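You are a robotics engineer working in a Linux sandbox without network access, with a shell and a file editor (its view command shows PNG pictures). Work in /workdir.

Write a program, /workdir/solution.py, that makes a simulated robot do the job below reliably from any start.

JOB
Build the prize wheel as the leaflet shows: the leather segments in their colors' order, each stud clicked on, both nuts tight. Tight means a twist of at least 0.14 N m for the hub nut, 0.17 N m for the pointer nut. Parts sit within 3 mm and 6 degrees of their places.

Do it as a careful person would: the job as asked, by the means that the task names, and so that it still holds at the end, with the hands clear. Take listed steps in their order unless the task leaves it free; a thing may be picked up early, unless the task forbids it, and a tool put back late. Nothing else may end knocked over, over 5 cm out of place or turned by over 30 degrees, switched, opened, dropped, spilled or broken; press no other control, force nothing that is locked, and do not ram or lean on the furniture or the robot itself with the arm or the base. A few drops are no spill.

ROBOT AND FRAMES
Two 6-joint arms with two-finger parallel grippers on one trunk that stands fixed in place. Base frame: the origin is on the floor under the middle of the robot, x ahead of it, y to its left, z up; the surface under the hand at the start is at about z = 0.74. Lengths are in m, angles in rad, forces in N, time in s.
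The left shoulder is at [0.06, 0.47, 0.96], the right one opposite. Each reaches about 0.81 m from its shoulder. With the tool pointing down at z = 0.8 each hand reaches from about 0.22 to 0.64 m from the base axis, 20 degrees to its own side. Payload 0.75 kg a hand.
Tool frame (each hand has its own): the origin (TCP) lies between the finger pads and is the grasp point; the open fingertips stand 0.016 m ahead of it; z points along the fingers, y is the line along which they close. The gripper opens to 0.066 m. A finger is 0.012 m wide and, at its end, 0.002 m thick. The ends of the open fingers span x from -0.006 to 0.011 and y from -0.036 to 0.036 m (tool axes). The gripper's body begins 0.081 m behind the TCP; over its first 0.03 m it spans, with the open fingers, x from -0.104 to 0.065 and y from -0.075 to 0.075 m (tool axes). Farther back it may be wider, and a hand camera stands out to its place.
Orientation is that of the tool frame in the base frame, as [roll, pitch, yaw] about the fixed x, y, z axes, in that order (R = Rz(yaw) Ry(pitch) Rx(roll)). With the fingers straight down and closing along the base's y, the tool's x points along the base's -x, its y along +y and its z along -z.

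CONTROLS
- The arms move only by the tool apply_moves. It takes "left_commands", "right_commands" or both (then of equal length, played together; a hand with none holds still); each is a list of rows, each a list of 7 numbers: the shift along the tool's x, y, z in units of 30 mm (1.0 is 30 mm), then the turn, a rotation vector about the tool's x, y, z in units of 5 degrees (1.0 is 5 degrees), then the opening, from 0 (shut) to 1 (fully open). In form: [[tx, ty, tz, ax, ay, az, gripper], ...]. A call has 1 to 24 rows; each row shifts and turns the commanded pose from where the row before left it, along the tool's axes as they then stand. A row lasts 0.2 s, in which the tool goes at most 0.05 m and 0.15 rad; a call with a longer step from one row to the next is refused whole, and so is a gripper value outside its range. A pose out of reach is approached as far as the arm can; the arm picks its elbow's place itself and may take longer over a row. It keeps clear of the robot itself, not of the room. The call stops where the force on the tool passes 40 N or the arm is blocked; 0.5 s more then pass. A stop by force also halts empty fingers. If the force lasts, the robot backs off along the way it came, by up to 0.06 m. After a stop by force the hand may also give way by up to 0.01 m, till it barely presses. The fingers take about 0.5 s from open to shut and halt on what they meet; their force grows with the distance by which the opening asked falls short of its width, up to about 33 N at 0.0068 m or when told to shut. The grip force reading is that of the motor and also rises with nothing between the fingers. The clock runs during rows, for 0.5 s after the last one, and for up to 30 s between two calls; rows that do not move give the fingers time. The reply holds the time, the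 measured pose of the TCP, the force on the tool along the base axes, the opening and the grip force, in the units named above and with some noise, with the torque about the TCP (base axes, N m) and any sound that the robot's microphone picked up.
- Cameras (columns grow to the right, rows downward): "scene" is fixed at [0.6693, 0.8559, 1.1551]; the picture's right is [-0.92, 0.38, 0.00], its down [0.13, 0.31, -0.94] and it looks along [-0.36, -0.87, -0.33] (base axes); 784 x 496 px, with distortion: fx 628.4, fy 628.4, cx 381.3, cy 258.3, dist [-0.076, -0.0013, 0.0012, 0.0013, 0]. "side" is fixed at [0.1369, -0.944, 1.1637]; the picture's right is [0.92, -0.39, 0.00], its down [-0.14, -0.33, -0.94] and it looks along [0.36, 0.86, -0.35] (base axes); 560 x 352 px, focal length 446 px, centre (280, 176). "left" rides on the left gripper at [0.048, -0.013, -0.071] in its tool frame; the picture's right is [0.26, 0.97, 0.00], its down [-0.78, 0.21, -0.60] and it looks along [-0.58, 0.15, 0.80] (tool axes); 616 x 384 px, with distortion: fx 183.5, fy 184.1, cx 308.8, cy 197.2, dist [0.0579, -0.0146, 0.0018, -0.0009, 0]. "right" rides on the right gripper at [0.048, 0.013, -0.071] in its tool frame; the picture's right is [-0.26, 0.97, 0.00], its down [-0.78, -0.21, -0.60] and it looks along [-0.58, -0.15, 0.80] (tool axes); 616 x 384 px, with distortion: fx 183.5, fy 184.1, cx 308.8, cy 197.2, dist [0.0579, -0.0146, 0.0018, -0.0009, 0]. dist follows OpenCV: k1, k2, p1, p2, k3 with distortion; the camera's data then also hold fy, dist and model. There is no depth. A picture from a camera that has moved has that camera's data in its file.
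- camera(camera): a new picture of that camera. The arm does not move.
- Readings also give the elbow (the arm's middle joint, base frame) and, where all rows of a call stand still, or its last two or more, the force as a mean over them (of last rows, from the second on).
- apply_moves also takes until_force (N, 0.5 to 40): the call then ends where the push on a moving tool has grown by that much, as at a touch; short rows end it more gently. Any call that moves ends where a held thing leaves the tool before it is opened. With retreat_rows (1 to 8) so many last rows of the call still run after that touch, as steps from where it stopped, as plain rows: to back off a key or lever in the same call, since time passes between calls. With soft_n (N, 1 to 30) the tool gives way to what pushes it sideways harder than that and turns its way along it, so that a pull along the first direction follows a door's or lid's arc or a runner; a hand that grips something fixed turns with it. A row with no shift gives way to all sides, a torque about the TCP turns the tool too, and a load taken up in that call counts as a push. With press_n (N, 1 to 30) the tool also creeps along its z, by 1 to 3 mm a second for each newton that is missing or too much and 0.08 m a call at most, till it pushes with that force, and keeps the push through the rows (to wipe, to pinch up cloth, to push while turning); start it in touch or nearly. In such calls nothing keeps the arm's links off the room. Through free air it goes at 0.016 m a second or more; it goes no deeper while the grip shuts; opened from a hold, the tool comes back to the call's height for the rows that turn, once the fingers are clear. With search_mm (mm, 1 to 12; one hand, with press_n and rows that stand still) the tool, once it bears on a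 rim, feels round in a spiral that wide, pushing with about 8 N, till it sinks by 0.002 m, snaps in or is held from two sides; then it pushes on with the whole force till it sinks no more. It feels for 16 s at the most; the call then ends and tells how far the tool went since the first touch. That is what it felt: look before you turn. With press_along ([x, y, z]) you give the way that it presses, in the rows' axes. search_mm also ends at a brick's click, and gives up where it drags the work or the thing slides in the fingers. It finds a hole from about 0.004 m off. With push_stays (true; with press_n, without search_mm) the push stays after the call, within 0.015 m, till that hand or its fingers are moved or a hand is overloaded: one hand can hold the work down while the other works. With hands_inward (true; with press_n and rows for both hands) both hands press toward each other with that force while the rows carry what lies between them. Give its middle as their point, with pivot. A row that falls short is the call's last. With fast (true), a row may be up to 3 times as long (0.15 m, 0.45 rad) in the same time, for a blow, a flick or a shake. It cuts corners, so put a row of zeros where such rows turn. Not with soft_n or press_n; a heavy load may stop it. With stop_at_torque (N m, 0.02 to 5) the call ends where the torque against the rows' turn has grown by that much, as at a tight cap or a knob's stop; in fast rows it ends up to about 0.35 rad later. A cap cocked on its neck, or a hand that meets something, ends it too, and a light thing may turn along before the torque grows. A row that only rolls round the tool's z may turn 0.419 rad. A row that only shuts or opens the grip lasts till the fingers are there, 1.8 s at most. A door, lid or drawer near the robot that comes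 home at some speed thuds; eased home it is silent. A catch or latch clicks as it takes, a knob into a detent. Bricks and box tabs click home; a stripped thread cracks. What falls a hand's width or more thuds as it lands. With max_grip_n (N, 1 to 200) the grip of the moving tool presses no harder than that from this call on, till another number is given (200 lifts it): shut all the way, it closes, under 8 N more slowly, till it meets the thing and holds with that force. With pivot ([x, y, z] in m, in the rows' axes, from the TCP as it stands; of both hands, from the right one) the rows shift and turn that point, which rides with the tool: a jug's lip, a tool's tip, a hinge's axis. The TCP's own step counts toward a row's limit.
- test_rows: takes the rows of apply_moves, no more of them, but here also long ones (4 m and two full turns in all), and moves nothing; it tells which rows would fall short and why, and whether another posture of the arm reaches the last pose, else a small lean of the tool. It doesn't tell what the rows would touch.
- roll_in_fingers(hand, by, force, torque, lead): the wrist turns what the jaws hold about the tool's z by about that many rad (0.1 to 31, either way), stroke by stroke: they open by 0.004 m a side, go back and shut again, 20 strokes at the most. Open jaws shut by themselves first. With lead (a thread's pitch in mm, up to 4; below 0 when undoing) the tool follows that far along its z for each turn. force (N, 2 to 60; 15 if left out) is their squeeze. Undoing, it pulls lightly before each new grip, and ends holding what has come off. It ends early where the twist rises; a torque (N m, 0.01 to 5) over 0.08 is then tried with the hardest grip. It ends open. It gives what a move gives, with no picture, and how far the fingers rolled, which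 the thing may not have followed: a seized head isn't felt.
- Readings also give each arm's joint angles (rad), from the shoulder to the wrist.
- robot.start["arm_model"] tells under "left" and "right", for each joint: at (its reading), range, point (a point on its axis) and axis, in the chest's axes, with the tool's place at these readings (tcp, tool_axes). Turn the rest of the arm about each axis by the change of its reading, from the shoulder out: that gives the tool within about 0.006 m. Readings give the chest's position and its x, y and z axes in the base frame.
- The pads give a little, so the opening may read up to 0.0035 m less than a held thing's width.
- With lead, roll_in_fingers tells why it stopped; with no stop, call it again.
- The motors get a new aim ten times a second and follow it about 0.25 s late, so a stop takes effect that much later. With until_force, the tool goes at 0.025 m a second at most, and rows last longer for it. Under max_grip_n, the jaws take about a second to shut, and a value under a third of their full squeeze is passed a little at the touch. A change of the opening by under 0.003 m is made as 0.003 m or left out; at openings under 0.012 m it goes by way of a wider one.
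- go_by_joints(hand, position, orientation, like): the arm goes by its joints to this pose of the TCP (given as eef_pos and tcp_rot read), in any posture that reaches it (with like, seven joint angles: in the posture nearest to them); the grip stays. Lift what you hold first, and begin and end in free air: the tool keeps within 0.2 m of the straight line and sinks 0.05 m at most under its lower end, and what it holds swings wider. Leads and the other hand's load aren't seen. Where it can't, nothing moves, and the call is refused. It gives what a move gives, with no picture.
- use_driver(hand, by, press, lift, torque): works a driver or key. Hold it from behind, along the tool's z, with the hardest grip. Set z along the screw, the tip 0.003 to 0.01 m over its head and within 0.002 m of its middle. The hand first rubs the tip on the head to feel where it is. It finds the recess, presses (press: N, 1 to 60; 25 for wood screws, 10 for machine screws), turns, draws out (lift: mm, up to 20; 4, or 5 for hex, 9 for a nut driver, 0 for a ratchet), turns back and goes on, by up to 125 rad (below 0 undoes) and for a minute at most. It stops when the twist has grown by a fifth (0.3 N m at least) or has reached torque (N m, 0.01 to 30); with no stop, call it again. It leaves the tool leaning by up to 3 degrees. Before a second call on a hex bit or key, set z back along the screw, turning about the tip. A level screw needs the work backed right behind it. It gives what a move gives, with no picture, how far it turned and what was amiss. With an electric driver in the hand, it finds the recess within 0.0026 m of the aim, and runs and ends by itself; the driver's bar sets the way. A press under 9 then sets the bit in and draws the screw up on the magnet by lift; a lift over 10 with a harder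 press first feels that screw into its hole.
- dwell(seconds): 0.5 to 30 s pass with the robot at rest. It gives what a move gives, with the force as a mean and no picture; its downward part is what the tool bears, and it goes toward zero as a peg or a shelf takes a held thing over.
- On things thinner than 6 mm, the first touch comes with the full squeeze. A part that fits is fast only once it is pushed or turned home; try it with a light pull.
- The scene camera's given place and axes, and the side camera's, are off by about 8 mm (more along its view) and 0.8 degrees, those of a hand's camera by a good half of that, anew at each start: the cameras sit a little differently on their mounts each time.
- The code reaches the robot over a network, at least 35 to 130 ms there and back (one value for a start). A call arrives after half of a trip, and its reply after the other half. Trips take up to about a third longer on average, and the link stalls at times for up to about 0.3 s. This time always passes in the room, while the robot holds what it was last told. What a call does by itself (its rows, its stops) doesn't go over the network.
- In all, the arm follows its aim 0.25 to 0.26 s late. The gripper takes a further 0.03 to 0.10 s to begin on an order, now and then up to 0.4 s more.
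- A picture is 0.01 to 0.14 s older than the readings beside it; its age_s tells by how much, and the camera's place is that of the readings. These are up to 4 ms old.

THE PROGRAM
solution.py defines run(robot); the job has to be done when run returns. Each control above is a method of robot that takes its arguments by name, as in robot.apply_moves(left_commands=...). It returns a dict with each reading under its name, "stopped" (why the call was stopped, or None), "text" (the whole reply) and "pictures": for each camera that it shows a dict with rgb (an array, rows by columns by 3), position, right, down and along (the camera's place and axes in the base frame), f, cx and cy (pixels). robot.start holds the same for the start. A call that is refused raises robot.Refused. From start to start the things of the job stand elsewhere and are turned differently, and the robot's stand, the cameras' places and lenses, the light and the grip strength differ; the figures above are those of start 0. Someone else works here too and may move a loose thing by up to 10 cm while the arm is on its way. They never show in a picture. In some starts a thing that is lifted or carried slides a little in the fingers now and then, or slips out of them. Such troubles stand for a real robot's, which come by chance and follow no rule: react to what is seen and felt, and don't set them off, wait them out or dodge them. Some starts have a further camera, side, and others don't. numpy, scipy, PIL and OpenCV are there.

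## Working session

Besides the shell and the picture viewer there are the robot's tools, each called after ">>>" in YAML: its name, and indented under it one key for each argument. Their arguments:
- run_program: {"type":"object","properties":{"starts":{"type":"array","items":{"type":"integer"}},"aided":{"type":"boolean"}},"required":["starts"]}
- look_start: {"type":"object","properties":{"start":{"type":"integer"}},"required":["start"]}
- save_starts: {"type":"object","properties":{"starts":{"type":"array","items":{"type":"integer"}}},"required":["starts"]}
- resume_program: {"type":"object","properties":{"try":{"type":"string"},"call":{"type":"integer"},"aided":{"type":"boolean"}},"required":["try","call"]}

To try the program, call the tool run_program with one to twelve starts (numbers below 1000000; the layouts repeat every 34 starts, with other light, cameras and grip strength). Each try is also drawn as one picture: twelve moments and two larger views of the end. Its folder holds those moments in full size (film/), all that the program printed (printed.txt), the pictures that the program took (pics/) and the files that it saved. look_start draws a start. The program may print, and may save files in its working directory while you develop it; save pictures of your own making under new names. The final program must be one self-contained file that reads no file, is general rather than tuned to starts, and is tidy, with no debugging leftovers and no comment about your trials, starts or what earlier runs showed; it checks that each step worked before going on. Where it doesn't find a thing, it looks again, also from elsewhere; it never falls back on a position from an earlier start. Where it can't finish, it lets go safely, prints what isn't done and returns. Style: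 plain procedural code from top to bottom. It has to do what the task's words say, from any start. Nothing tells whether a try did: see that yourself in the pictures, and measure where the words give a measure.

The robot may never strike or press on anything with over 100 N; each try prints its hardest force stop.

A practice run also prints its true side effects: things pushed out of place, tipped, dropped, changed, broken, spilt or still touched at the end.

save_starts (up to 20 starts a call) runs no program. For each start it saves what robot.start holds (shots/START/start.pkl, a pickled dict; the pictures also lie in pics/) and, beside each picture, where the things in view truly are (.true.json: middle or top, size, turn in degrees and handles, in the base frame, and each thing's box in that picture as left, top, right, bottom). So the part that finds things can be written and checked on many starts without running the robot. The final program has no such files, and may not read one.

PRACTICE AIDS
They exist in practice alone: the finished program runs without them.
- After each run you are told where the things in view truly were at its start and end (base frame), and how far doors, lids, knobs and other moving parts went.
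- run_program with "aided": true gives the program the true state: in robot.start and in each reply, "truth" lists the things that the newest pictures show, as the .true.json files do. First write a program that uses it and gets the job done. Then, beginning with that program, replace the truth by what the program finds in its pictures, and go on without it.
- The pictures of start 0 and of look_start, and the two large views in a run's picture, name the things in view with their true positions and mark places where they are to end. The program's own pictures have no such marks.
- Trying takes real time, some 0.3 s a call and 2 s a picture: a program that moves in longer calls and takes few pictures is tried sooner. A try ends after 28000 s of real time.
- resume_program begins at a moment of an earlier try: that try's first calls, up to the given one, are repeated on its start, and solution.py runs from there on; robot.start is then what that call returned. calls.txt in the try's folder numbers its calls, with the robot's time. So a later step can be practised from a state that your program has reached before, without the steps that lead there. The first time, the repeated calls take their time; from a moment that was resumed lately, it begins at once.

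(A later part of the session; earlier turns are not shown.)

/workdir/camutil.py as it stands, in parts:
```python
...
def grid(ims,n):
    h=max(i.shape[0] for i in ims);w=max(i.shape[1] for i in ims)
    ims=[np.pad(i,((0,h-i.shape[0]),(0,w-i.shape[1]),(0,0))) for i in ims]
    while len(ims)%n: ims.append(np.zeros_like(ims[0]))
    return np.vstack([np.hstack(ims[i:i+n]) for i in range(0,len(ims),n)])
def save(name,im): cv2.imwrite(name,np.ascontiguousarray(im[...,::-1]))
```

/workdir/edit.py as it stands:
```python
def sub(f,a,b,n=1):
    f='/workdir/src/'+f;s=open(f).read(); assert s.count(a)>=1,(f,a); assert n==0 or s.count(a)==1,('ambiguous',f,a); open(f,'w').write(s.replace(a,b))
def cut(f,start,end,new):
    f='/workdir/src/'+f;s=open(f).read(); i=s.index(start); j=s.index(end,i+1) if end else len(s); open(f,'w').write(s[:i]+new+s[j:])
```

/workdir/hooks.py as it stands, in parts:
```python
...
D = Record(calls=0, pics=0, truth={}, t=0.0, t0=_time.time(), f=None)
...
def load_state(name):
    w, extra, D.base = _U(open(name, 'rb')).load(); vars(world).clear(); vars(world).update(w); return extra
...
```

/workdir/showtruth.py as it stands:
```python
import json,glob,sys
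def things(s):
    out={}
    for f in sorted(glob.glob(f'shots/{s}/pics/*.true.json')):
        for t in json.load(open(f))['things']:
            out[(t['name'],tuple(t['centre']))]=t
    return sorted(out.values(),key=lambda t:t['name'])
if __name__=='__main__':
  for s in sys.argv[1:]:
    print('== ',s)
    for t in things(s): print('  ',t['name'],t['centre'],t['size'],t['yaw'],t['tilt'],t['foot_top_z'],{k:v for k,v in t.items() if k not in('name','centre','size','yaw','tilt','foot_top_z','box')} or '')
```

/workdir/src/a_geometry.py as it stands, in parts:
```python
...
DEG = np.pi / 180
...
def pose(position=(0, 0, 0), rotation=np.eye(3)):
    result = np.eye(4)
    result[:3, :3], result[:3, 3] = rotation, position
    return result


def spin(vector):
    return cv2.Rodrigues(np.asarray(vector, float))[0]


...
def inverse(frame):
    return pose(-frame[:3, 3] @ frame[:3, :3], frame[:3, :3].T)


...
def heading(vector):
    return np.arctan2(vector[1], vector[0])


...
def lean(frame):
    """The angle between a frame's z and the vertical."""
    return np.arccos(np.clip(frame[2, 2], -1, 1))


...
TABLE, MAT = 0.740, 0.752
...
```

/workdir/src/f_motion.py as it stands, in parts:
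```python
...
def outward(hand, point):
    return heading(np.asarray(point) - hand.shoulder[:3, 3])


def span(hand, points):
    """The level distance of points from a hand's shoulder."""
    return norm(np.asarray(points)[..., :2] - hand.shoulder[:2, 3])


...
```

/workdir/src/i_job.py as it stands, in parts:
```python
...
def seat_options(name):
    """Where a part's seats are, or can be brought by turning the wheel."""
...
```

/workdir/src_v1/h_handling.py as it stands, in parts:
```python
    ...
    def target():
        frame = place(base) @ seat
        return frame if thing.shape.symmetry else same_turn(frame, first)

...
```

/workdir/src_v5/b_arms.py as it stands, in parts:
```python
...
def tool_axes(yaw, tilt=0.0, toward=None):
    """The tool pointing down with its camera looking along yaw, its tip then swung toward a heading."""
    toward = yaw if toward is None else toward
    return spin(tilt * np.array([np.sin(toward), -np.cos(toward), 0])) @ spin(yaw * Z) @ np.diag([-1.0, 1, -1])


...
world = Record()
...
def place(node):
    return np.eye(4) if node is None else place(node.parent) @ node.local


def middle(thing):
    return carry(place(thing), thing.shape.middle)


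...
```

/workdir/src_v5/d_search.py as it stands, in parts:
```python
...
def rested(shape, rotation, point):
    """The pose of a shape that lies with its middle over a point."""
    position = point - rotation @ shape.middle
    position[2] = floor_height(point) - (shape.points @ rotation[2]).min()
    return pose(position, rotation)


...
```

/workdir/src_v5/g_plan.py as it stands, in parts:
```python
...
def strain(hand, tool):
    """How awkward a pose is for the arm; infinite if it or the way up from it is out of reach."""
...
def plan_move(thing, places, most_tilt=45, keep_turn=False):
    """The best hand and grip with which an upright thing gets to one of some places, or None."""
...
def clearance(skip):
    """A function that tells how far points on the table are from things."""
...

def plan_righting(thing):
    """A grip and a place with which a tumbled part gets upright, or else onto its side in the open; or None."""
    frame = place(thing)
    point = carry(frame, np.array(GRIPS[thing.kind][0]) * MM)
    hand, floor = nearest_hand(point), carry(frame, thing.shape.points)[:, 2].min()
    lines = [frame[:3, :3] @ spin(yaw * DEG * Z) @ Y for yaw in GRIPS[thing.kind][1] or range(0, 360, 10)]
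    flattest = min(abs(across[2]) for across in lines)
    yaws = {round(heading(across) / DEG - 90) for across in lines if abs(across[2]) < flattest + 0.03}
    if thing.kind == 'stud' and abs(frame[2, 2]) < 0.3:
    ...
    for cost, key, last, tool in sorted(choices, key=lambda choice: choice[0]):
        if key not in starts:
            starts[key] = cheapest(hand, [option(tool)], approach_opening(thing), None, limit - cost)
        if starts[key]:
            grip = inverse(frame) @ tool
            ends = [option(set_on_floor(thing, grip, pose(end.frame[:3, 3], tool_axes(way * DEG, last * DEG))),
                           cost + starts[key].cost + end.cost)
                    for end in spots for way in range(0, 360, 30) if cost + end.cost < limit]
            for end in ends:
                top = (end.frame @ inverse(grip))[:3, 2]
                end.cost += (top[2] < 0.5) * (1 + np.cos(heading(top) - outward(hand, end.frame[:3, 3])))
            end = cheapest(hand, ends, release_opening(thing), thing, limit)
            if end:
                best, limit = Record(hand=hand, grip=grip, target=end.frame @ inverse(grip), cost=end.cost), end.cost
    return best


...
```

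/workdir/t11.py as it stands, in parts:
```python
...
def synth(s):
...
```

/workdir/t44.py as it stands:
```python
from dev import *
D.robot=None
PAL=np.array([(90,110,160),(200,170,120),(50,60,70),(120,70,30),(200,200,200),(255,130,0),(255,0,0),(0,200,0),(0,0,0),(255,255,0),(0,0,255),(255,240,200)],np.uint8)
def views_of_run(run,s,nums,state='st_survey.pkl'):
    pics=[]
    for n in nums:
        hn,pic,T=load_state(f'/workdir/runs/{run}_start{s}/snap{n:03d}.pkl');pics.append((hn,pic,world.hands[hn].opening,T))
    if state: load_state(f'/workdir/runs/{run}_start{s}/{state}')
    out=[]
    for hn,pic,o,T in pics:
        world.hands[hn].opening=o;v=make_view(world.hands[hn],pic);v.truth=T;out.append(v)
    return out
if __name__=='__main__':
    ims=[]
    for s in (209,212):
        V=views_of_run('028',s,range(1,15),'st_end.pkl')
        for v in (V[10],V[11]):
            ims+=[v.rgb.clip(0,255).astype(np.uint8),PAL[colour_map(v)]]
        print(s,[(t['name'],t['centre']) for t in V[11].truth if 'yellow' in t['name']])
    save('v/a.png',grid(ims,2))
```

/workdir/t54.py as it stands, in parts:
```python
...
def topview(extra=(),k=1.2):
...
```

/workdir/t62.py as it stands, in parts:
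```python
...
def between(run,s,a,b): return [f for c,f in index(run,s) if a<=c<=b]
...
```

```bash
cd /workdir && cat t75.py t65.py t60.py hooks.py full.py build.sh; cat t54.py | head -60
```

```text
from t62 import *
import time
for s,c,name in ((225,1605,'stud 5'),(221,789,'stud 6')):
    load_state(between('031',s,c,c+10)[0]);D.f=open('/dev/null','w')
    th=world.things[name];F=place(th);h=nearest_hand(middle(th))
    print(s,middle(th),'axis',F[:3,2],'outward',outward(h,middle(th))/DEG,span(h,middle(th)))
    point=carry(F,np.array(GRIPS['stud'][0])*MM)
    for yaw in (heading(F[:3,2]),heading(F[:3,2])+np.pi):
        for first in range(-45,46,10):
            tool=pads_at(point,tool_axes(yaw,first*DEG),MAT)
            lasts=[l for l in range(-45,46,5) if np.arccos(np.clip(tool_axes(0,l*DEG)[2]@tool[:3,:3].T@F[:3,2],-1,1))/DEG<27]
            print('  yaw %.0f first %d strain %.1f room %.1f'%(wrap(yaw)/DEG,first,strain(h,tool),room(tool,approach_opening(th))*1e3),joints_at(h,tool),lasts)
from t54 import *
ims=[]
for f in ('031_start224/st_survey','031_start224/st_bush','031_start225/st_survey','031_start218/st_survey'):
    load_state(f'runs/{f}.pkl');ims.append(topview(k=0.7))
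save('v/a.png',grid(ims,2))
from t44 import *
import time,dev
for run,s,names in (('028',206,['yellow']),('029',256,['arrow','yellow','black']),('029',264,['yellow','arrow']),('028',207,['yellow']),('028',215,['yellow'])):
    V=views_of_run(run,s,range(1,15),'snap014.pkl');dev.D.f=open('/dev/null','w')
    load_state(f'/tmp/study_{run}_{s}.pkl')
    for v in V: v.hand=world.hands[v.hand.name]
    find_leaflet(V)
    for n in names:
        th=world.things[n];t0=time.time()
        h=nearest_hand(middle(th))
        p=plan_move(th,free_places(th,h,h))
        q=plan_slide(th)
        print(s,n,middle(th),'span %.3f'%span(h,middle(th)),'yaw %.0f'%(heading(place(th)[:3,0])/DEG),'move',p and (p.hand.name,p.tilt,round(p.cost,2)),'slide',q and (q.hand.name,(q.tools[-1]-q.tools[0])[:2,3],round(180-lean(q.tools[0])/DEG)),'%.1fs'%(time.time()-t0))


# ================= development hooks
import os, sys, pickle, types, time as _time, traceback
np.set_printoptions(precision=3, suppress=True, linewidth=200)
cv2.setNumThreads(1)
_m = types.ModuleType('rec'); _m.Record = Record; Record.__module__ = 'rec'; sys.modules['rec'] = _m
D = Record(calls=0, pics=0, truth={}, t=0.0, t0=_time.time(), f=None)
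def log(*a):
    D.f.write('[%d %.0f] ' % (D.calls, D.t) + ' '.join(str(x) for x in a) + '\n'); D.f.flush()
class _P(pickle.Pickler):
    def persistent_id(self, o):
        if isinstance(o, Proxy): return 'robot'
        if isinstance(o, Record) and hasattr(o, 'hulls'):
            return next((k for k, s in SHAPES.items() if s is o), None)
        if isinstance(o, dict) and 'text' in o and 'stopped' in o: return 'none'
class _U(pickle.Unpickler):
    def persistent_load(self, k): return D.robot if k == 'robot' else SHAPES.get(k)
def save_state(name, extra=None):
    with open(name, 'wb') as f: _P(f).dump((vars(world), extra, D.calls))
def load_state(name):
    w, extra, D.base = _U(open(name, 'rb')).load(); vars(world).clear(); vars(world).update(w); return extra
class Proxy:
    def __init__(self, r): self.r = r; self.start = r.start; self.Refused = r.Refused
    def __getattr__(self, n):
        def f(**k):
            r = getattr(self.r, n)(**k); D.calls += 1; D.t = r.get('time', D.t)
            if r.get('truth'): D.truth = r['truth']
            if n == 'camera': D.picture = r['pictures'][k['camera']]
            elif n != 'test_rows':
                odd = [l for l in r['text'].split('\n') if not l.startswith(('time', 'left_', 'right_', 'chest', 'left joints', 'right joints'))]
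                if odd or r['stopped']: log('   REPLY', n, {a: b for a, b in k.items() if 'commands' not in a and a != 'press_along'}, odd)
            return r
        return f
_snap = snap
def snap(hand):
    v = _snap(hand); D.pics += 1
    save_state('snap%03d.pkl' % D.pics, (hand.name, D.picture, D.truth)); return v
_drive = drive; D.drives = []
def drive(hand, path, **o):
    before = hand.command.copy(), hand.joints.copy(); ok = _drive(hand, path, **o)
    D.drives.append((D.calls, hand.name, np.r_[force(hand), hand.reply[hand.name + '_wrist_torque']], hand.held and hand.held.kind, before, np.array(path), hand.joints.copy(), hand.slack.copy())); return ok
def force(hand): return np.array(hand.reply[hand.name + '_ft_force'])
def mmdeg(g): return (g * np.r_[[1e3] * 3, [1 / DEG] * 3]).round(1)
def mark(name):
    save_state('st_%s.pkl' % name); log('STATE', name, 'call', D.calls)
def truth_line(names=None):
    out = []
    for t in D.truth:
        w = t['name'].split(); n = w[0] if 'segment' in w else w[-1]
        if names is None or n in names: out.append('%s %s y%d t%d z%s' % (n, t['centre'], t['yaw'], t['tilt'], t['foot_top_z'][0]))
    return '; '.join(out)
def truth_near(thing):
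    c = [(norm(middle(thing) - t['centre']), t) for t in D.truth if thing.name.split()[0] in t['name'].split() or thing.name == 'plinth']
    if not c: return 'T:none'
    d, t = min(c, key=lambda x: x[0])
    return 'T:far' if d > 0.03 else 'T:%s y%d t%d z%s' % (((t['centre'] - middle(thing)) * 1e3).round(0), t['yaw'], t['tilt'], t['foot_top_z'])
_run = globals().get('run')
def run(robot):
    D.robot = Proxy(robot); D.f = open('log.txt', 'w')
    try:
        experiment(D.robot)
    except Exception:
        log(traceback.format_exc()); print(traceback.format_exc()[-120:])
    pickle.dump(D.drives, open('drives.pkl', 'wb')); save_state('st_end.pkl')
    log('END', D.pics, 'pics', '%.0f s real' % (_time.time() - D.t0)); print('calls', D.calls, 'pics', D.pics, 'real %.0f' % (_time.time() - D.t0))
def experiment(robot):
    _run(robot)
#!/bin/sh
cd /workdir; cat src/*.py hooks.py ${1:-exp.py} > solution.py; python3 -c "import ast;ast.parse(open('solution.py').read())"
from t44 import *
def topview(extra=(),k=1.2):
    im=np.full((int(700*k),int(1200*k),3),(215,180,130),np.uint8)
    px=lambda p:(np.c_[600-p[:,1]*1e3,850-p[:,0]*1e3]*k).astype(np.int32)
    C={'mat':(130,150,180),'plinth':(60,70,80),'disc':(140,90,40),'blue':(0,0,255),'cream':(255,240,200),'red':(255,0,0),'green':(0,160,0),'black':(0,0,0),'yellow':(255,230,0),'arrow':(255,120,0),'post':(100,60,20),'hub nut':(30,30,30),'cover':(200,200,200),'bush':(255,255,255)}
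    for n,t in sorted(world.things.items(),key=lambda x:(x[0]!='mat',place(x[1])[2,3])):
        cv2.fillConvexPoly(im,cv2.convexHull(px(carry(place(t),t.shape.points))),C.get(n,(200,170,0)))
    m=place(world.things['mat'])[:3,3];cv2.polylines(im,[px(m+np.array([[0.165,0.25,0],[0.165,-0.25,0]]))],False,(255,255,255),3)
    for h in world.hands.values():
        for r in (0.575,0.72): cv2.circle(im,tuple(px(h.shoulder[None,:3,3])[0].tolist()),int(r*1e3*k),(90,90,90),1)
    for P in extra: cv2.polylines(im,[cv2.convexHull(px(P))],True,(255,0,255),1)
    return im
if __name__=='__main__':
    ims=[]
    for f in ('028_start206','029_start256','028_start207'):
        load_state(f'runs/{f}/st_end.pkl' if '207' not in f else f'runs/{f}/st_black.pkl');ims.append(topview(k=0.8))
    hn,pic,T=load_state(sorted(glob.glob('runs/028_start206/snap*'))[-1]);ims.append(cv2.resize(pic['rgb'],None,fx=1.45,fy=1.45))
    save('v/a.png',grid(ims,2))
```

```bash
cd /workdir && ./build.sh full.py && python3 t75.py 2>&1 | cut -c1-170; cat t62.py; cat dev.py | head -40
```

```text
225 [0.439 0.43  0.759] axis [-0.999  0.042 -0.   ] outward -6.018445975541666 0.3807545819985839
  yaw 178 first -45 strain inf room 3.2 [ 0.171  0.454  2.561 -3.012  0.596  0.052] [20, 25, 30, 35, 40, 45]
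  yaw 178 first -35 strain inf room 5.9 [ 0.158  0.373  2.478 -2.955  0.26  -0.021] [30, 35, 40, 45]
  yaw 178 first -25 strain inf room 5.9 [ 0.147  0.346  2.368 -1.837 -0.024 -1.15 ] [40, 45]
  yaw 178 first -15 strain inf room 5.9 [ 0.137  0.363  2.239 -0.102  0.208 -2.892] []
  yaw 178 first -5 strain inf room 5.9 [ 0.128  0.415  2.097 -0.029  0.472 -2.969] []
  yaw 178 first 5 strain inf room 5.9 [ 0.121  0.49   1.943 -0.007  0.724 -2.995] []
  yaw 178 first 15 strain inf room 5.9 [ 0.116  0.582  1.782  0.005  0.967 -3.007] []
  yaw 178 first 25 strain inf room 5.9 [ 0.111  0.69   1.615  0.012  1.201 -3.013] []
  yaw 178 first 35 strain inf room 5.9 [ 0.107  0.811  1.44   0.018  1.429 -3.016] []
  yaw 178 first 45 strain inf room 5.9 [ 0.104  0.942  1.259  0.023  1.654 -3.017] []
  yaw -2 first -45 strain 0.0 room 2.0 [0.104 0.969 1.223 0.023 1.663 0.124] []
  yaw -2 first -35 strain 0.0 room 5.9 [0.106 0.836 1.406 0.017 1.438 0.125] []
  yaw -2 first -25 strain 0.0 room 5.9 [0.11  0.713 1.582 0.012 1.211 0.128] []
  yaw -2 first -15 strain 0.0 room 5.9 [0.115 0.603 1.751 0.004 0.978 0.134] []
  yaw -2 first -5 strain 0.0 room 5.9 [ 0.12   0.507  1.914 -0.007  0.737  0.146] []
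  yaw -2 first 5 strain 0.0 room 5.9 [ 0.127  0.427  2.068 -0.029  0.488  0.17 ] []
  yaw -2 first 15 strain inf room 5.9 [ 0.135  0.37   2.213 -0.094  0.227  0.24 ] []
  yaw -2 first 25 strain inf room 5.9 [ 0.145  0.345  2.345 -1.28  -0.024  1.432] [-45, -40]
  yaw -2 first 35 strain inf room 5.9 [ 0.156  0.363  2.459 -2.94   0.231  3.103] [-45, -40, -35, -30]
  yaw -2 first 45 strain inf room 4.8 [ 0.168  0.433  2.548 -3.009  0.562  3.186] [-45, -40, -35, -30, -25, -20]
221 [0.352 0.4   0.759] axis [-0.997  0.075  0.001] outward -13.496976169727889 0.3002778821207065
  yaw 176 first -45 strain inf room 6.0 [ 0.381  0.438  2.799 -2.815  0.891  0.055] [20, 25, 30, 35, 40, 45]
  yaw 176 first -35 strain inf room 6.0 [ 0.333  0.296  2.73  -2.783  0.515 -0.047] [30, 35, 40, 45]
  yaw 176 first -25 strain inf room 6.0 [ 0.293  0.231  2.63  -2.522  0.189 -0.352] [40, 45]
  yaw 176 first -15 strain inf room 6.0 [ 0.261  0.228  2.511 -0.292  0.17  -2.611] []
  yaw 176 first -5 strain inf room 6.1 [ 0.236  0.268  2.381  0.002  0.424 -2.924] []
  yaw 176 first 5 strain inf room 6.0 [ 0.216  0.336  2.243  0.06   0.666 -2.994] []
  yaw 176 first 15 strain inf room 6.0 [ 0.2    0.422  2.101  0.084  0.896 -3.025] []
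  yaw 176 first 25 strain inf room 6.0 [ 0.188  0.523  1.956  0.096  1.114 -3.042] []
  yaw 176 first 35 strain inf room 6.0 [ 0.179  0.634  1.812  0.106  1.321 -3.051] []
  yaw 176 first 45 strain inf room 6.0 [ 0.171  0.752  1.668  0.113  1.522 -3.056] []
  yaw -4 first -45 strain 0.0 room 2.0 [0.17  0.776 1.641 0.112 1.525 0.085] []
  yaw -4 first -35 strain 0.0 room 6.0 [0.177 0.657 1.784 0.105 1.326 0.09 ] []
  yaw -4 first -25 strain 0.0 room 6.0 [0.186 0.544 1.929 0.095 1.12  0.099] []
  yaw -4 first -15 strain 0.0 room 6.0 [0.198 0.441 2.073 0.082 0.904 0.115] []
  yaw -4 first -5 strain 0.0 room 6.1 [0.213 0.351 2.216 0.059 0.677 0.145] []
  yaw -4 first 5 strain 0.0 room 6.0 [0.232 0.279 2.355 0.004 0.439 0.212] []
  yaw -4 first 15 strain inf room 6.0 [ 0.256  0.231  2.487 -0.247  0.189  0.48 ] []
  yaw -4 first 25 strain inf room 6.0 [ 0.287  0.224  2.609 -2.438  0.166  2.698] [-45, -40]
  yaw -4 first 35 strain inf room 6.0 [ 0.325  0.276  2.713 -2.77   0.48   3.071] [-45, -40, -35, -30]
  yaw -4 first 45 strain inf room 6.0 [ 0.371  0.402  2.789 -2.813  0.848 -3.105] [-45, -40, -35, -30, -25, -20]
from t44 import *
import re
def snaps(run,s):
    out=[]
    for f in sorted(glob.glob(f'/workdir/runs/{run}_start{s}/snap*.pkl')):
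        out.append(f)
    return out
def index(run,s):
    fn=f'/tmp/index_{run}_{s}.pkl'
    if not os.path.exists(fn):
        I=[]
        for f in snaps(run,s):
            load_state(f);I.append((D.base,f))
        pickle.dump(I,open(fn,'wb'))
    return pickle.load(open(fn,'rb'))
def between(run,s,a,b): return [f for c,f in index(run,s) if a<=c<=b]
if __name__=='__main__':
    for s,a,b in ((218,582,675),(218,695,800),(218,870,970),(219,702,804),(219,825,900),(223,406,546),(223,1264,1435),(226,679,781),(227,977,1126)):
        o=''
        for f in between('031',s,a,b)[::3]:
            hn,pic,T=load_state(f);h=world.hands[hn];th=h.held
            if not th: continue
            studs=[t for t in T if 'stud' in t['name'] and t['centre'][2]>0.822];disc=[t for t in T if 'disc' in t['name']]
            if not studs or not disc: o+=' -';continue
            e=((np.array(studs[0]['centre'])-disc[0]['centre'])-(middle(th)-middle(world.things['disc'])))*1e3
            o+=' (%.0f %.0f %.0f t%d/%.0f)'%(*e,studs[0]['tilt'],lean(place(th))/DEG)
        print(s,a,o)
import os,glob,pickle,sys
os.environ['OMP_NUM_THREADS']='1';os.environ['OPENBLAS_NUM_THREADS']='1'
exec(compile(''.join(open(f).read() for f in sorted(glob.glob('/workdir/src/*.py'))+['/workdir/hooks.py']),'core','exec'))
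cv2.setNumThreads(1)
from camutil import grid,save
np.set_printoptions(precision=3,suppress=True,linewidth=200)
START0=pickle.load(open('/workdir/shots/0/start.pkl','rb'))
def overlay(view,bodies,k=2,others=None,col=(0,255,0),im=None,gamma=1):
    if im is None: im=cv2.resize((255*(view.rgb.clip(0,255)/255)**gamma).astype(np.uint8),None,fx=k,fy=k,interpolation=cv2.INTER_CUBIC)
    for i,(shape,frame) in enumerate(bodies):
        p,_,_=visible_edges(view,shape,frame,bodies[:i]+bodies[i+1:] if others is None else others)
        for u in project(view,carry(frame,p)):
            a=np.round((u+0.5)*k-0.5).astype(int)
            if 0<=a[1]<im.shape[0] and 0<=a[0]<im.shape[1]: im[a[1],a[0]]=col
    return im
def logview(l):
    h=world.hands[l['cam']];h.opening=l['r'][l['cam']+'_grip_width'];return make_view(h,l['pic'])
def truth_err(T,quiet=False):
    out=[]
    for t in T:
        w=t['name'].split();n=w[0] if 'segment' in w else w[-1]
        c=[x for k,x in world.things.items() if k.split()[0]==n]
        if not c: out.append(n+':MISSING');continue
        th=min(c,key=lambda x:norm(carry(place(x),x.shape.middle)-t['centre']));F=place(th);e=(carry(F,th.shape.middle)-t['centre'])*1e3
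        out.append('%s(%.0f %.0f %.0f%s)'%(n,*e,' t%.0f/%d'%(lean(F)/DEG,t['tilt']) if t['tilt'] or lean(F)>2*DEG else ''))
    return ' '.join(out)
def scene(view,k=1,**kw):
    enter(view);b=blockers(view);return overlay(view,b,k,**kw)
RUNS25=[137,139,140,141,146,148,153,157,159,162,166,167]
def load25(s):
    D.robot=None
    views,low,close,studs,shift=load_state(f'/workdir/runs/025_start{s}/data.pkl')
    for v in views+low+[v for c in close for v in c[2]]: v.rgb=v.rgb.astype(np.float32)
    return views,low,close,studs,shift
def crop_at(v,point,k=3,half=24,bodies=(),gamma=0.8):
    enter(v);C=inverse(place(v.hand.camera));u=project(v,carry(C,point)).round().astype(int)
    im=overlay(v,[(s,C@F) for s,F in bodies],k,others=blockers(v,[t for t in world.things.values() if t.kind=='stud']),gamma=gamma)
    im=np.pad(im,((half*k,half*k),(half*k,half*k),(0,0)))
    if not (0<=u[0]<616 and 0<=u[1]<384): return np.zeros((2*half*k,2*half*k,3),np.uint8)
    return im[u[1]*k:(u[1]+2*half)*k,u[0]*k:(u[0]+2*half)*k].copy()
```

```bash
cd /workdir && cat > e2.py <<'E'
from edit import *
sub('g_plan.py','''            for end in ends:
                top = (end.frame @ inverse(grip))[:3, 2]
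                end.cost += (top[2] < 0.5) * (1 + np.cos(heading(top) - outward(hand, end.frame[:3, 3])))
''','''            for end in ends:
                end.cost += strain_to_right(hand, end.frame @ inverse(grip))
''')
sub('g_plan.py','''def plan_righting(thing):''','''def strain_to_right(hand, frame):
    """How awkward the grip would be that sets a part upright from a pose on its side."""
    if lean(frame) < 60 * DEG:
        return 0.0
    return min(strain(hand, pose(frame[:3, 3], tool_axes(heading(way * frame[:3, 2]), -way * 45 * DEG))) for way in (1, -1))


def plan_righting(thing):''')
E
python3 e2.py && cat > t76.py <<'E'
from t62 import *
import time
for s,c,name in ((225,1605,'stud 5'),(221,789,'stud 6')):
    load_state(between('031',s,c,c+10)[0]);D.f=open('/dev/null','w')
    th=world.things[name]
    for k in range(3):
        t0=time.time();p=plan_righting(th)
        print(s,middle(th),place(th)[:3,2],'->',p and (p.hand.name,round(p.cost,2),p.target[:3,3],p.target[:3,2]),'%.1fs'%(time.time()-t0))
        if not p or lean(p.target)<0.5: break
        th.local=rested(th.shape,p.target[:3,:3],p.target[:3,3])
    # upside down / random
    rng=np.random.default_rng(0)
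    for k in range(14):
        pt=np.array([rng.uniform(.28,.58),rng.uniform(-.45,.45),MAT])
        if clearance([th])(pt)<0.03: continue
        R=spin(rng.uniform(0,6.3)*Z)@spin(rng.choice([90,90,180])*DEG*X)
        th.local=rested(th.shape,R,pt);o=''
        for j in range(4):
            t0=time.time();p=plan_righting(th)
            o+=' -> %s'%(p and '%s %.1f lean %.0f %.1fs'%(p.hand.name,p.cost,lean(p.target)/DEG,time.time()-t0))
            if not p or lean(p.target)<0.5: break
            th.local=rested(th.shape,p.target[:3,:3],p.target[:3,3])
        print(pt,R[:,2],o)
E
python3 t76.py; python3 t65.py
```

```text
225 [0.439 0.43  0.759] [-0.999  0.042 -0.   ] -> ('left', np.float64(9.56), array([0.449, 0.428, 0.76 ]), array([0.504, 0.859, 0.087])) 2.7s
225 [0.449 0.428 0.76 ] [0.504 0.859 0.087] -> ('left', np.float64(2.63), array([0.44 , 0.43 , 0.753]), array([-0.174,  0.007,  0.985])) 1.4s
[ 0.471 -0.207  0.752] [ 0.255 -0.967  0.   ]  -> right 3.2 lean 10 0.9s
[0.524 0.371 0.752] [-0.629  0.777  0.   ]  -> left 3.6 lean 15 0.9s
[0.561 0.284 0.752] [ 0.017 -1.     0.   ]  -> left 4.1 lean 20 1.0s
[0.29  0.207 0.752] [ 0. -0. -1.]  -> left 15.8 lean 95 10.4s -> left 3.6 lean 10 0.6s
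[ 0.288 -0.338  0.752] [-0.884  0.468  0.   ]  -> right 9.7 lean 90 1.8s -> right 3.2 lean 10 0.7s
[ 0.465 -0.105  0.752] [-0.001 -1.     0.   ]  -> right 3.5 lean 10 1.2s
[ 0.397 -0.328  0.752] [-0.  0. -1.]  -> right 13.9 lean 90 18.8s -> right 3.2 lean 10 1.5s
[0.547 0.391 0.752] [0.775 0.631 0.   ]  -> left 3.3 lean 15 0.8s
221 [0.352 0.4   0.759] [-0.997  0.075  0.001] -> ('left', np.float64(9.56), array([0.36 , 0.402, 0.76 ]), array([-0.005, -0.996,  0.088])) 1.6s
221 [0.36  0.402 0.76 ] [-0.005 -0.996  0.088] -> ('left', np.float64(2.77), array([0.352, 0.405, 0.753]), array([-0.147,  0.091,  0.985])) 1.2s
[ 0.471 -0.207  0.752] [ 0.255 -0.967  0.   ]  -> right 3.2 lean 10 1.4s
[0.524 0.371 0.752] [-0.629  0.777  0.   ]  -> left 3.5 lean 15 0.8s
[0.561 0.284 0.752] [ 0.017 -1.     0.   ]  -> left 4.8 lean 25 1.1s
[0.29  0.207 0.752] [ 0. -0. -1.]  -> left 15.0 lean 90 10.4s -> left 3.1 lean 10 1.3s
[ 0.288 -0.338  0.752] [-0.884  0.468  0.   ]  -> right 9.7 lean 90 2.7s -> right 3.2 lean 10 1.5s
[ 0.465 -0.105  0.752] [-0.001 -1.     0.   ]  -> right 3.3 lean 10 1.4s
[ 0.397 -0.328  0.752] [-0.  0. -1.]  -> right 13.8 lean 90 26.5s -> right 3.2 lean 10 1.5s
[0.547 0.391 0.752] [0.775 0.631 0.   ]  -> left 3.5 lean 15 0.4s
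```

View /workdir/v/a.png

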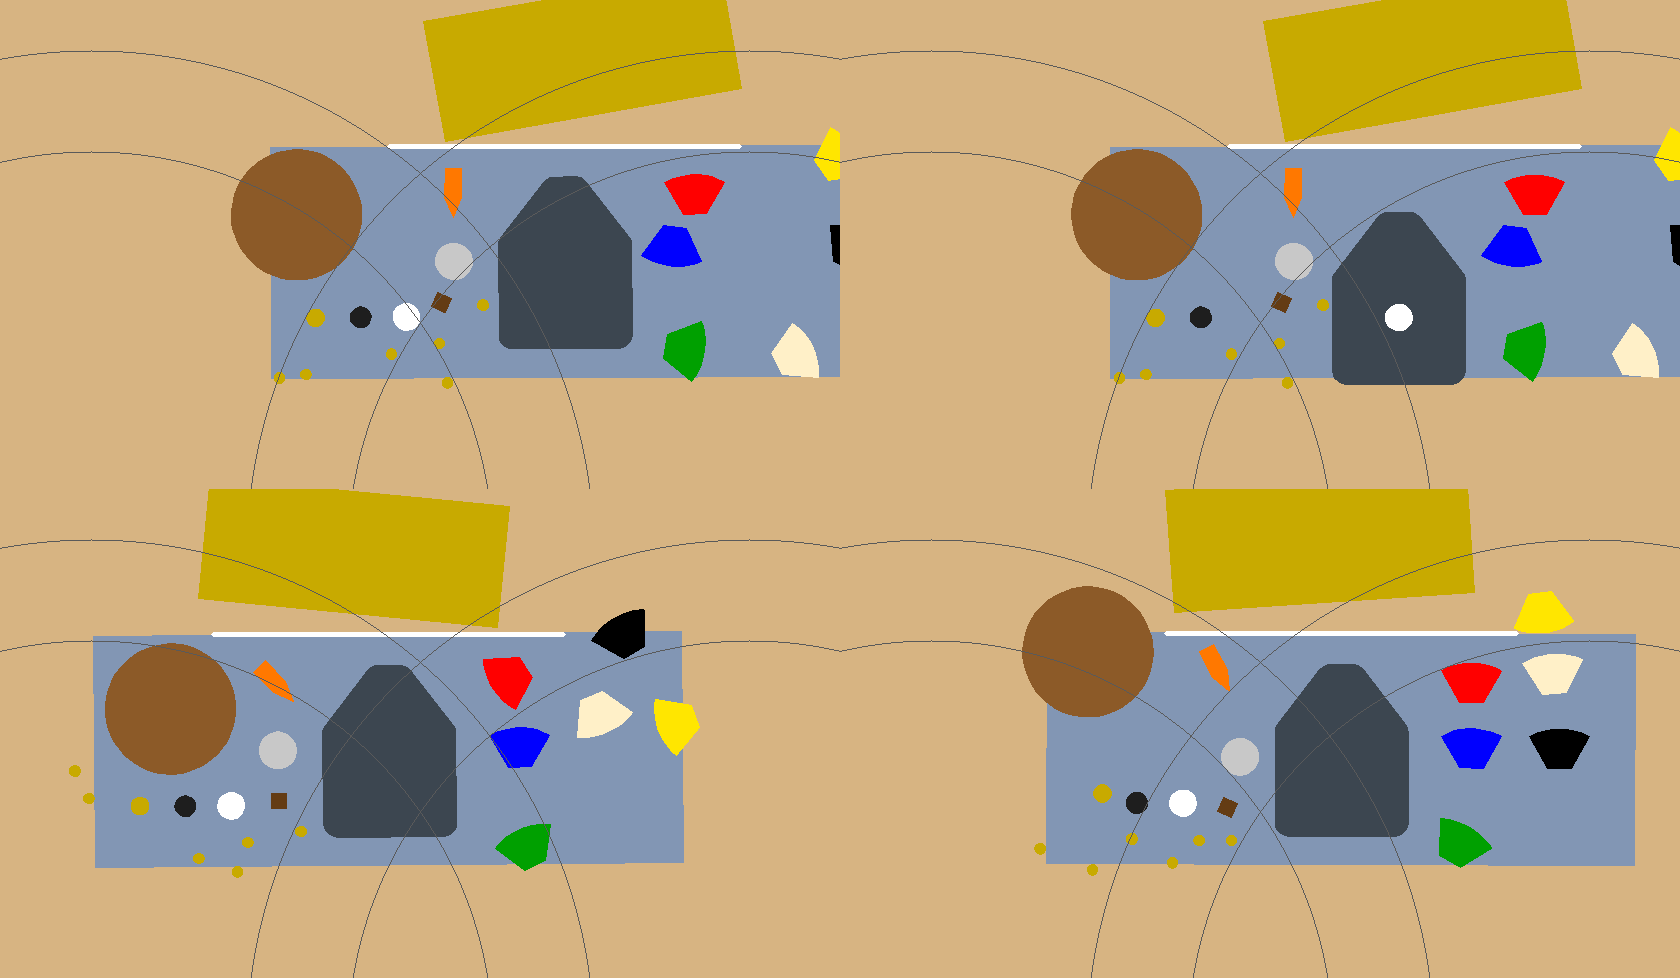

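```bash
cd /workdir && for s in $(seq 216 227); do echo "$s: $(grep -E 'PLAN disc|DRAG|\] plinth|RELAY disc' runs/031_start$s/log.txt | cut -c1-75 | head -5 | tr '\n' '|')"; done; sed -n 1,60p t11.py; ls shots | tr '\n' ' '
```

```text
216: [61 124] PLAN disc ('left', 5, 0, np.float64(0.54))|[732 1289] DRAG right 20 [-0.05 -0.23  0.  ]|[748 1322] plinth [ 0.396 -0.186  0.752] 10.959534256300337 plinth [0.425, |[748 1322] DRAG right 0 [ 0.   -0.02  0.  ]|[763 1345] plinth [ 0.395 -0.203  0.752] 12.42720375168342 plinth [0.423, -|
217: [34 57] DRAG right 0 [0.01 0.02 0.  ]|[50 108] plinth [ 0.463 -0.091  0.752] -1.4349065153693177 plinth [0.488, -|[79 157] PLAN disc ('left', 35, 0, np.float64(2.86))|[549 942] DRAG right 0 [-0.05 -0.12  0.  ]|[566 974] plinth [ 0.412 -0.208  0.752] 0.6806114204038769 plinth [0.436, -|
218: [34 57] DRAG right 0 [-0.05  0.01  0.  ]|[49 108] plinth [ 0.398 -0.107  0.752] -0.6359212324775564 plinth [0.428, -|[85 172] PLAN disc ('left', 30, 0, np.float64(2.08))|[1380 2490] DRAG right 0 [ 0.  -0.1  0. ]|[1396 2524] plinth [ 0.397 -0.201  0.753] 2.1307843672119753 plinth [0.427,|
219: [60 123] PLAN disc ('left', 30, 0, np.float64(2.01))|[1168 2018] DRAG right 0 [-0.05 -0.13  0.  ]|[1183 2042] plinth [ 0.403 -0.19   0.753] 3.680390727509117 plinth [0.427, |[1183 2042] DRAG right 0 [ 0.   -0.01  0.  ]|[1198 2060] plinth [ 0.402 -0.198  0.752] 4.226374158027863 plinth [0.426, |
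220: [67 134] PLAN disc ('left', 20, 0, np.float64(1.34))|[898 1527] DRAG right 0 [-0.04 -0.09  0.  ]|[915 1566] plinth [ 0.361 -0.15   0.753] 2.7765995926734743 plinth [0.386, |
221: [59 124] PLAN disc ('left', 5, 0, np.float64(0.53))|[1171 2199] DRAG right 20 [-0.05 -0.24  0.  ]|[1187 2232] plinth [ 0.401 -0.194  0.752] 6.954072356346707 plinth [0.425, |[1187 2232] DRAG right 0 [ 0.   -0.01  0.  ]|[1201 2250] plinth [ 0.399 -0.202  0.752] 7.815838329727199 plinth [0.423, |
222: [34 56] DRAG right 0 [0.   0.02 0.  ]|[48 102] plinth [ 0.357 -0.163  0.752] -9.28046699846769 plinth [0.386, -0.|[48 102] DRAG right 0 [0.   0.01 0.  ]|[63 119] plinth [ 0.358 -0.156  0.752] -10.069228620383964 plinth [0.386, -|[86 148] PLAN disc ('left', 35, 0, np.float64(2.66))|
223: [68 136] PLAN disc ('left', 30, 0, np.float64(2.02))|[1537 2846] DRAG right 0 [-0.05 -0.13  0.  ]|[1556 2880] plinth [ 0.398 -0.188  0.752] 2.7386393225357244 plinth [0.426,|
224: [34 57] DRAG right 0 [-0.05  0.01  0.  ]|[50 110] plinth [ 0.396 -0.199  0.752] 0.011539119460803273 plinth [0.428, |[82 159] PLAN disc None|[82 159] RELAY disc left 15 19.92569619418396 [0.52  0.07  0.752]|[101 185] PLAN disc None|
225: [111 209] PLAN disc ('left', 5, 0, np.float64(0.33))|
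226: [62 131] PLAN disc ('left', 5, 0, np.float64(0.5))|[932 1696] DRAG right 25 [-0.04 -0.24  0.  ]|[948 1730] plinth [ 0.406 -0.198  0.753] 9.644460387556993 plinth [0.435, -|[948 1730] DRAG right 0 [ 0.   -0.02  0.  ]|[963 1759] plinth [ 0.405 -0.215  0.753] 11.069036422828384 plinth [0.433, |
227: [63 132] PLAN disc ('left', 5, 0, np.float64(0.62))|[1266 2287] DRAG right 5 [-0.03 -0.14  0.  ]|[1285 2324] plinth [ 0.368 -0.147  0.752] 1.6701784566013698 plinth [0.394,|
from dev import *
import dev, time
from showtruth import things
G=vars(dev)
def synth(s):
    begin_estimate(START0); begin_motion(Record(start=START0))
    put_thing('mat','mat',pose([0.477,-0.06,TABLE]),np.eye(6)*1e-8); n=0
    for t in things(s):
        w=t['name'].split();name=w[0] if 'segment' in w else w[-1]
        if name=='stud': n+=1;name='stud %d'%n
        if name not in PARTS: continue
        kind=PARTS[name][0];R=spin((t['yaw']+(90 if name=='plinth' else -90 if name=='arrow' else 0))*DEG*Z)
        if t['tilt']>30: R=R@spin(min(t['tilt'],180)*DEG*Y)
        F=rested(SHAPES[kind],R,np.array(t['centre']))
        if 3<t['tilt']<=30: F[2,3]=MAT
        put_thing(name,kind,F,np.eye(6)*1e-8)
def real(path): 
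    D.robot=None; load_state(path)
OUT=[]
def _log(*a):
    if a[0]=='PLAN':
        OUT.append('%s:%s'%(a[1][:3]+a[1][-1:]*(a[1][-1].isdigit()),'-' if not a[2] else '%s%d%s/%.1f'%(a[2][0][0],a[2][1],'@%d'%a[2][2] if a[2][2] else '',a[2][3])))
    elif a[0] in('RELAY','RIGHT','TROUBLE','DRAG'): OUT.append(' '.join(str(np.round(x,2)) if not isinstance(x,(str,Exception)) else str(x) for x in a))
def _take(thing,plan): plan.hand.held=thing
def _put(hand,target):
    t=hand.held;hand.held=None;l=lean(target)
    t.local=rested(t.shape,same_turn(np.eye(4),target)[:3,:3] if l<45*DEG else spin(90*DEG*Y),carry(target,t.shape.middle))
def _turn(goal,tol):
    d=world.things['disc']
    for _ in range(8):
        rest=wrap(goal-wheel_turn())
        if abs(rest)<tol: return
        step=rest/np.ceil(abs(rest)/(75*DEG));p=plan_dial(step)
        if not p: step/=2;p=plan_dial(step)
        if not p: raise Trouble('dial')
        OUT.append('D'+p.hand.name[0]);d.local=turned(d.local,step)
def _slide(t):
    p=plan_slide(t) if t.kind in('segment','arrow') else None
    if not p: raise Trouble('noslide '+t.name)
    m=p.tools[-1]@inverse(p.tools[0]);OUT.append('SLIDE %.0fmm %.0f'%(norm((m@t.local-t.local)[:3,3])*1e3,heading(m[:,0])/DEG));t.local=m@t.local
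def _drag(handle,rate):
    for _ in range(3):
        p=plan_drag(handle,rate)
        if not p: return
        _log('DRAG',p.hand.name,p.tilt,p.shift[:2]);P=world.things['plinth'];P.local=pose(p.shift)@P.local
def _mount(name):
    if name not in world.things:
        kind=PARTS[name][0];th=put_thing(name,kind,pose([0.42,0.3,MAT]),np.eye(6)*1e-8);L=world.hands['left'];th.local=free_places(th,L,L)[0].frame
    p=fetch(name);t=world.things[name];base=world.things[SEATS[t.kind][0]]
    seat=min(open_seats(name),key=lambda seat:norm((place(base)@seat-p.target)[:3,3]))
    t.parent=base;t.local=same_turn(seat,inverse(place(base))@p.target);t.mounted=True;p.hand.held=None
G.update(log=_log,take=_take,put_down=_put,turn_wheel=_turn,slide=_slide,locate=lambda n:world.things[n])
def go(s):
    OUT.clear();t0=time.time();synth(int(s)) if s.isdigit() else real(s);T=world.things
    try:
        if span(world.hands['left'],place(T['plinth'])[:3,3])>0.7: _drag(T['plinth'],near_both_arms)
        for name in('bush','disc')+SEGMENTS+STUDS: _mount(name)
        _drag(T['disc'],under_right_arm);_mount('cover');_turn(-heading(T['red'].local[:3,3]),2*DEG)
        for name in('hub nut','post','arrow','pointer nut'): _mount(name)
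    except Trouble as e: OUT.append('FAIL %s'%e)
0 1 10 11 12 13 14 15 16 17 18 19 2 20 21 22 23 24 25 26 27 28 29 3 30 31 32 33 4 5 6 7 8 9 
```

```bash
cd /workdir && cat > t77.py <<'E'
from t62 import *
import time
load_state('runs/031_start224/st_bush.pkl');D.f=open('/dev/null','w')
P=world.things['plinth'];F=P.local.copy();L=world.hands['left']
for dy in np.arange(0,0.08,0.01):
    P.local=pose([0,dy,0])@F;t0=time.time()
    p=plan_move(world.things['disc'],seat_options('disc'),60)
    print('%.2f span %.3f'%(dy,span(L,place(P)[:3,3])),p and (p.hand.name,p.tilt,round(p.cost,2)),'%.1fs'%(time.time()-t0))
E
python3 t77.py; sed -n 60,80p t11.py; cat > t78.py <<'E'
from t11 import *
import t54
ims=[]
for s in (9,24,26,29):
    synth(s);L=world.hands['left'];P=world.things['plinth'];print(s,place(P)[:3,3],span(L,place(P)[:3,3]));ims.append(t54.topview(k=0.7))
save('v/a.png',grid(ims,2))
E
python3 t78.py
```

```text
0.00 span 0.748 None 0.4s
0.01 span 0.739 None 0.4s
0.02 span 0.730 None 0.7s
0.03 span 0.721 ('left', 50, np.float64(4.31)) 0.5s
0.04 span 0.713 ('left', 45, np.float64(3.95)) 0.4s
0.05 span 0.704 ('left', 40, np.float64(3.67)) 0.4s
0.06 span 0.695 ('left', -40, np.float64(3.32)) 0.4s
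0.07 span 0.686 ('left', 35, np.float64(2.89)) 0.4s
    except Trouble as e: OUT.append('FAIL %s'%e)
    return '%s [%.0fs] '%(s,time.time()-t0)+' '.join(OUT)
if __name__=='__main__':
    from multiprocessing import Pool
    for r in Pool(2).imap(go,sys.argv[1:]): print(r,flush=True)
9 [ 0.401 -0.16   0.752] 0.7161286546424462
24 [ 0.501 -0.11   0.752] 0.7283132911048652
26 [ 0.451 -0.16   0.752] 0.7412086413419638
29 [ 0.498 -0.171  0.752] 0.7760716783905982
```

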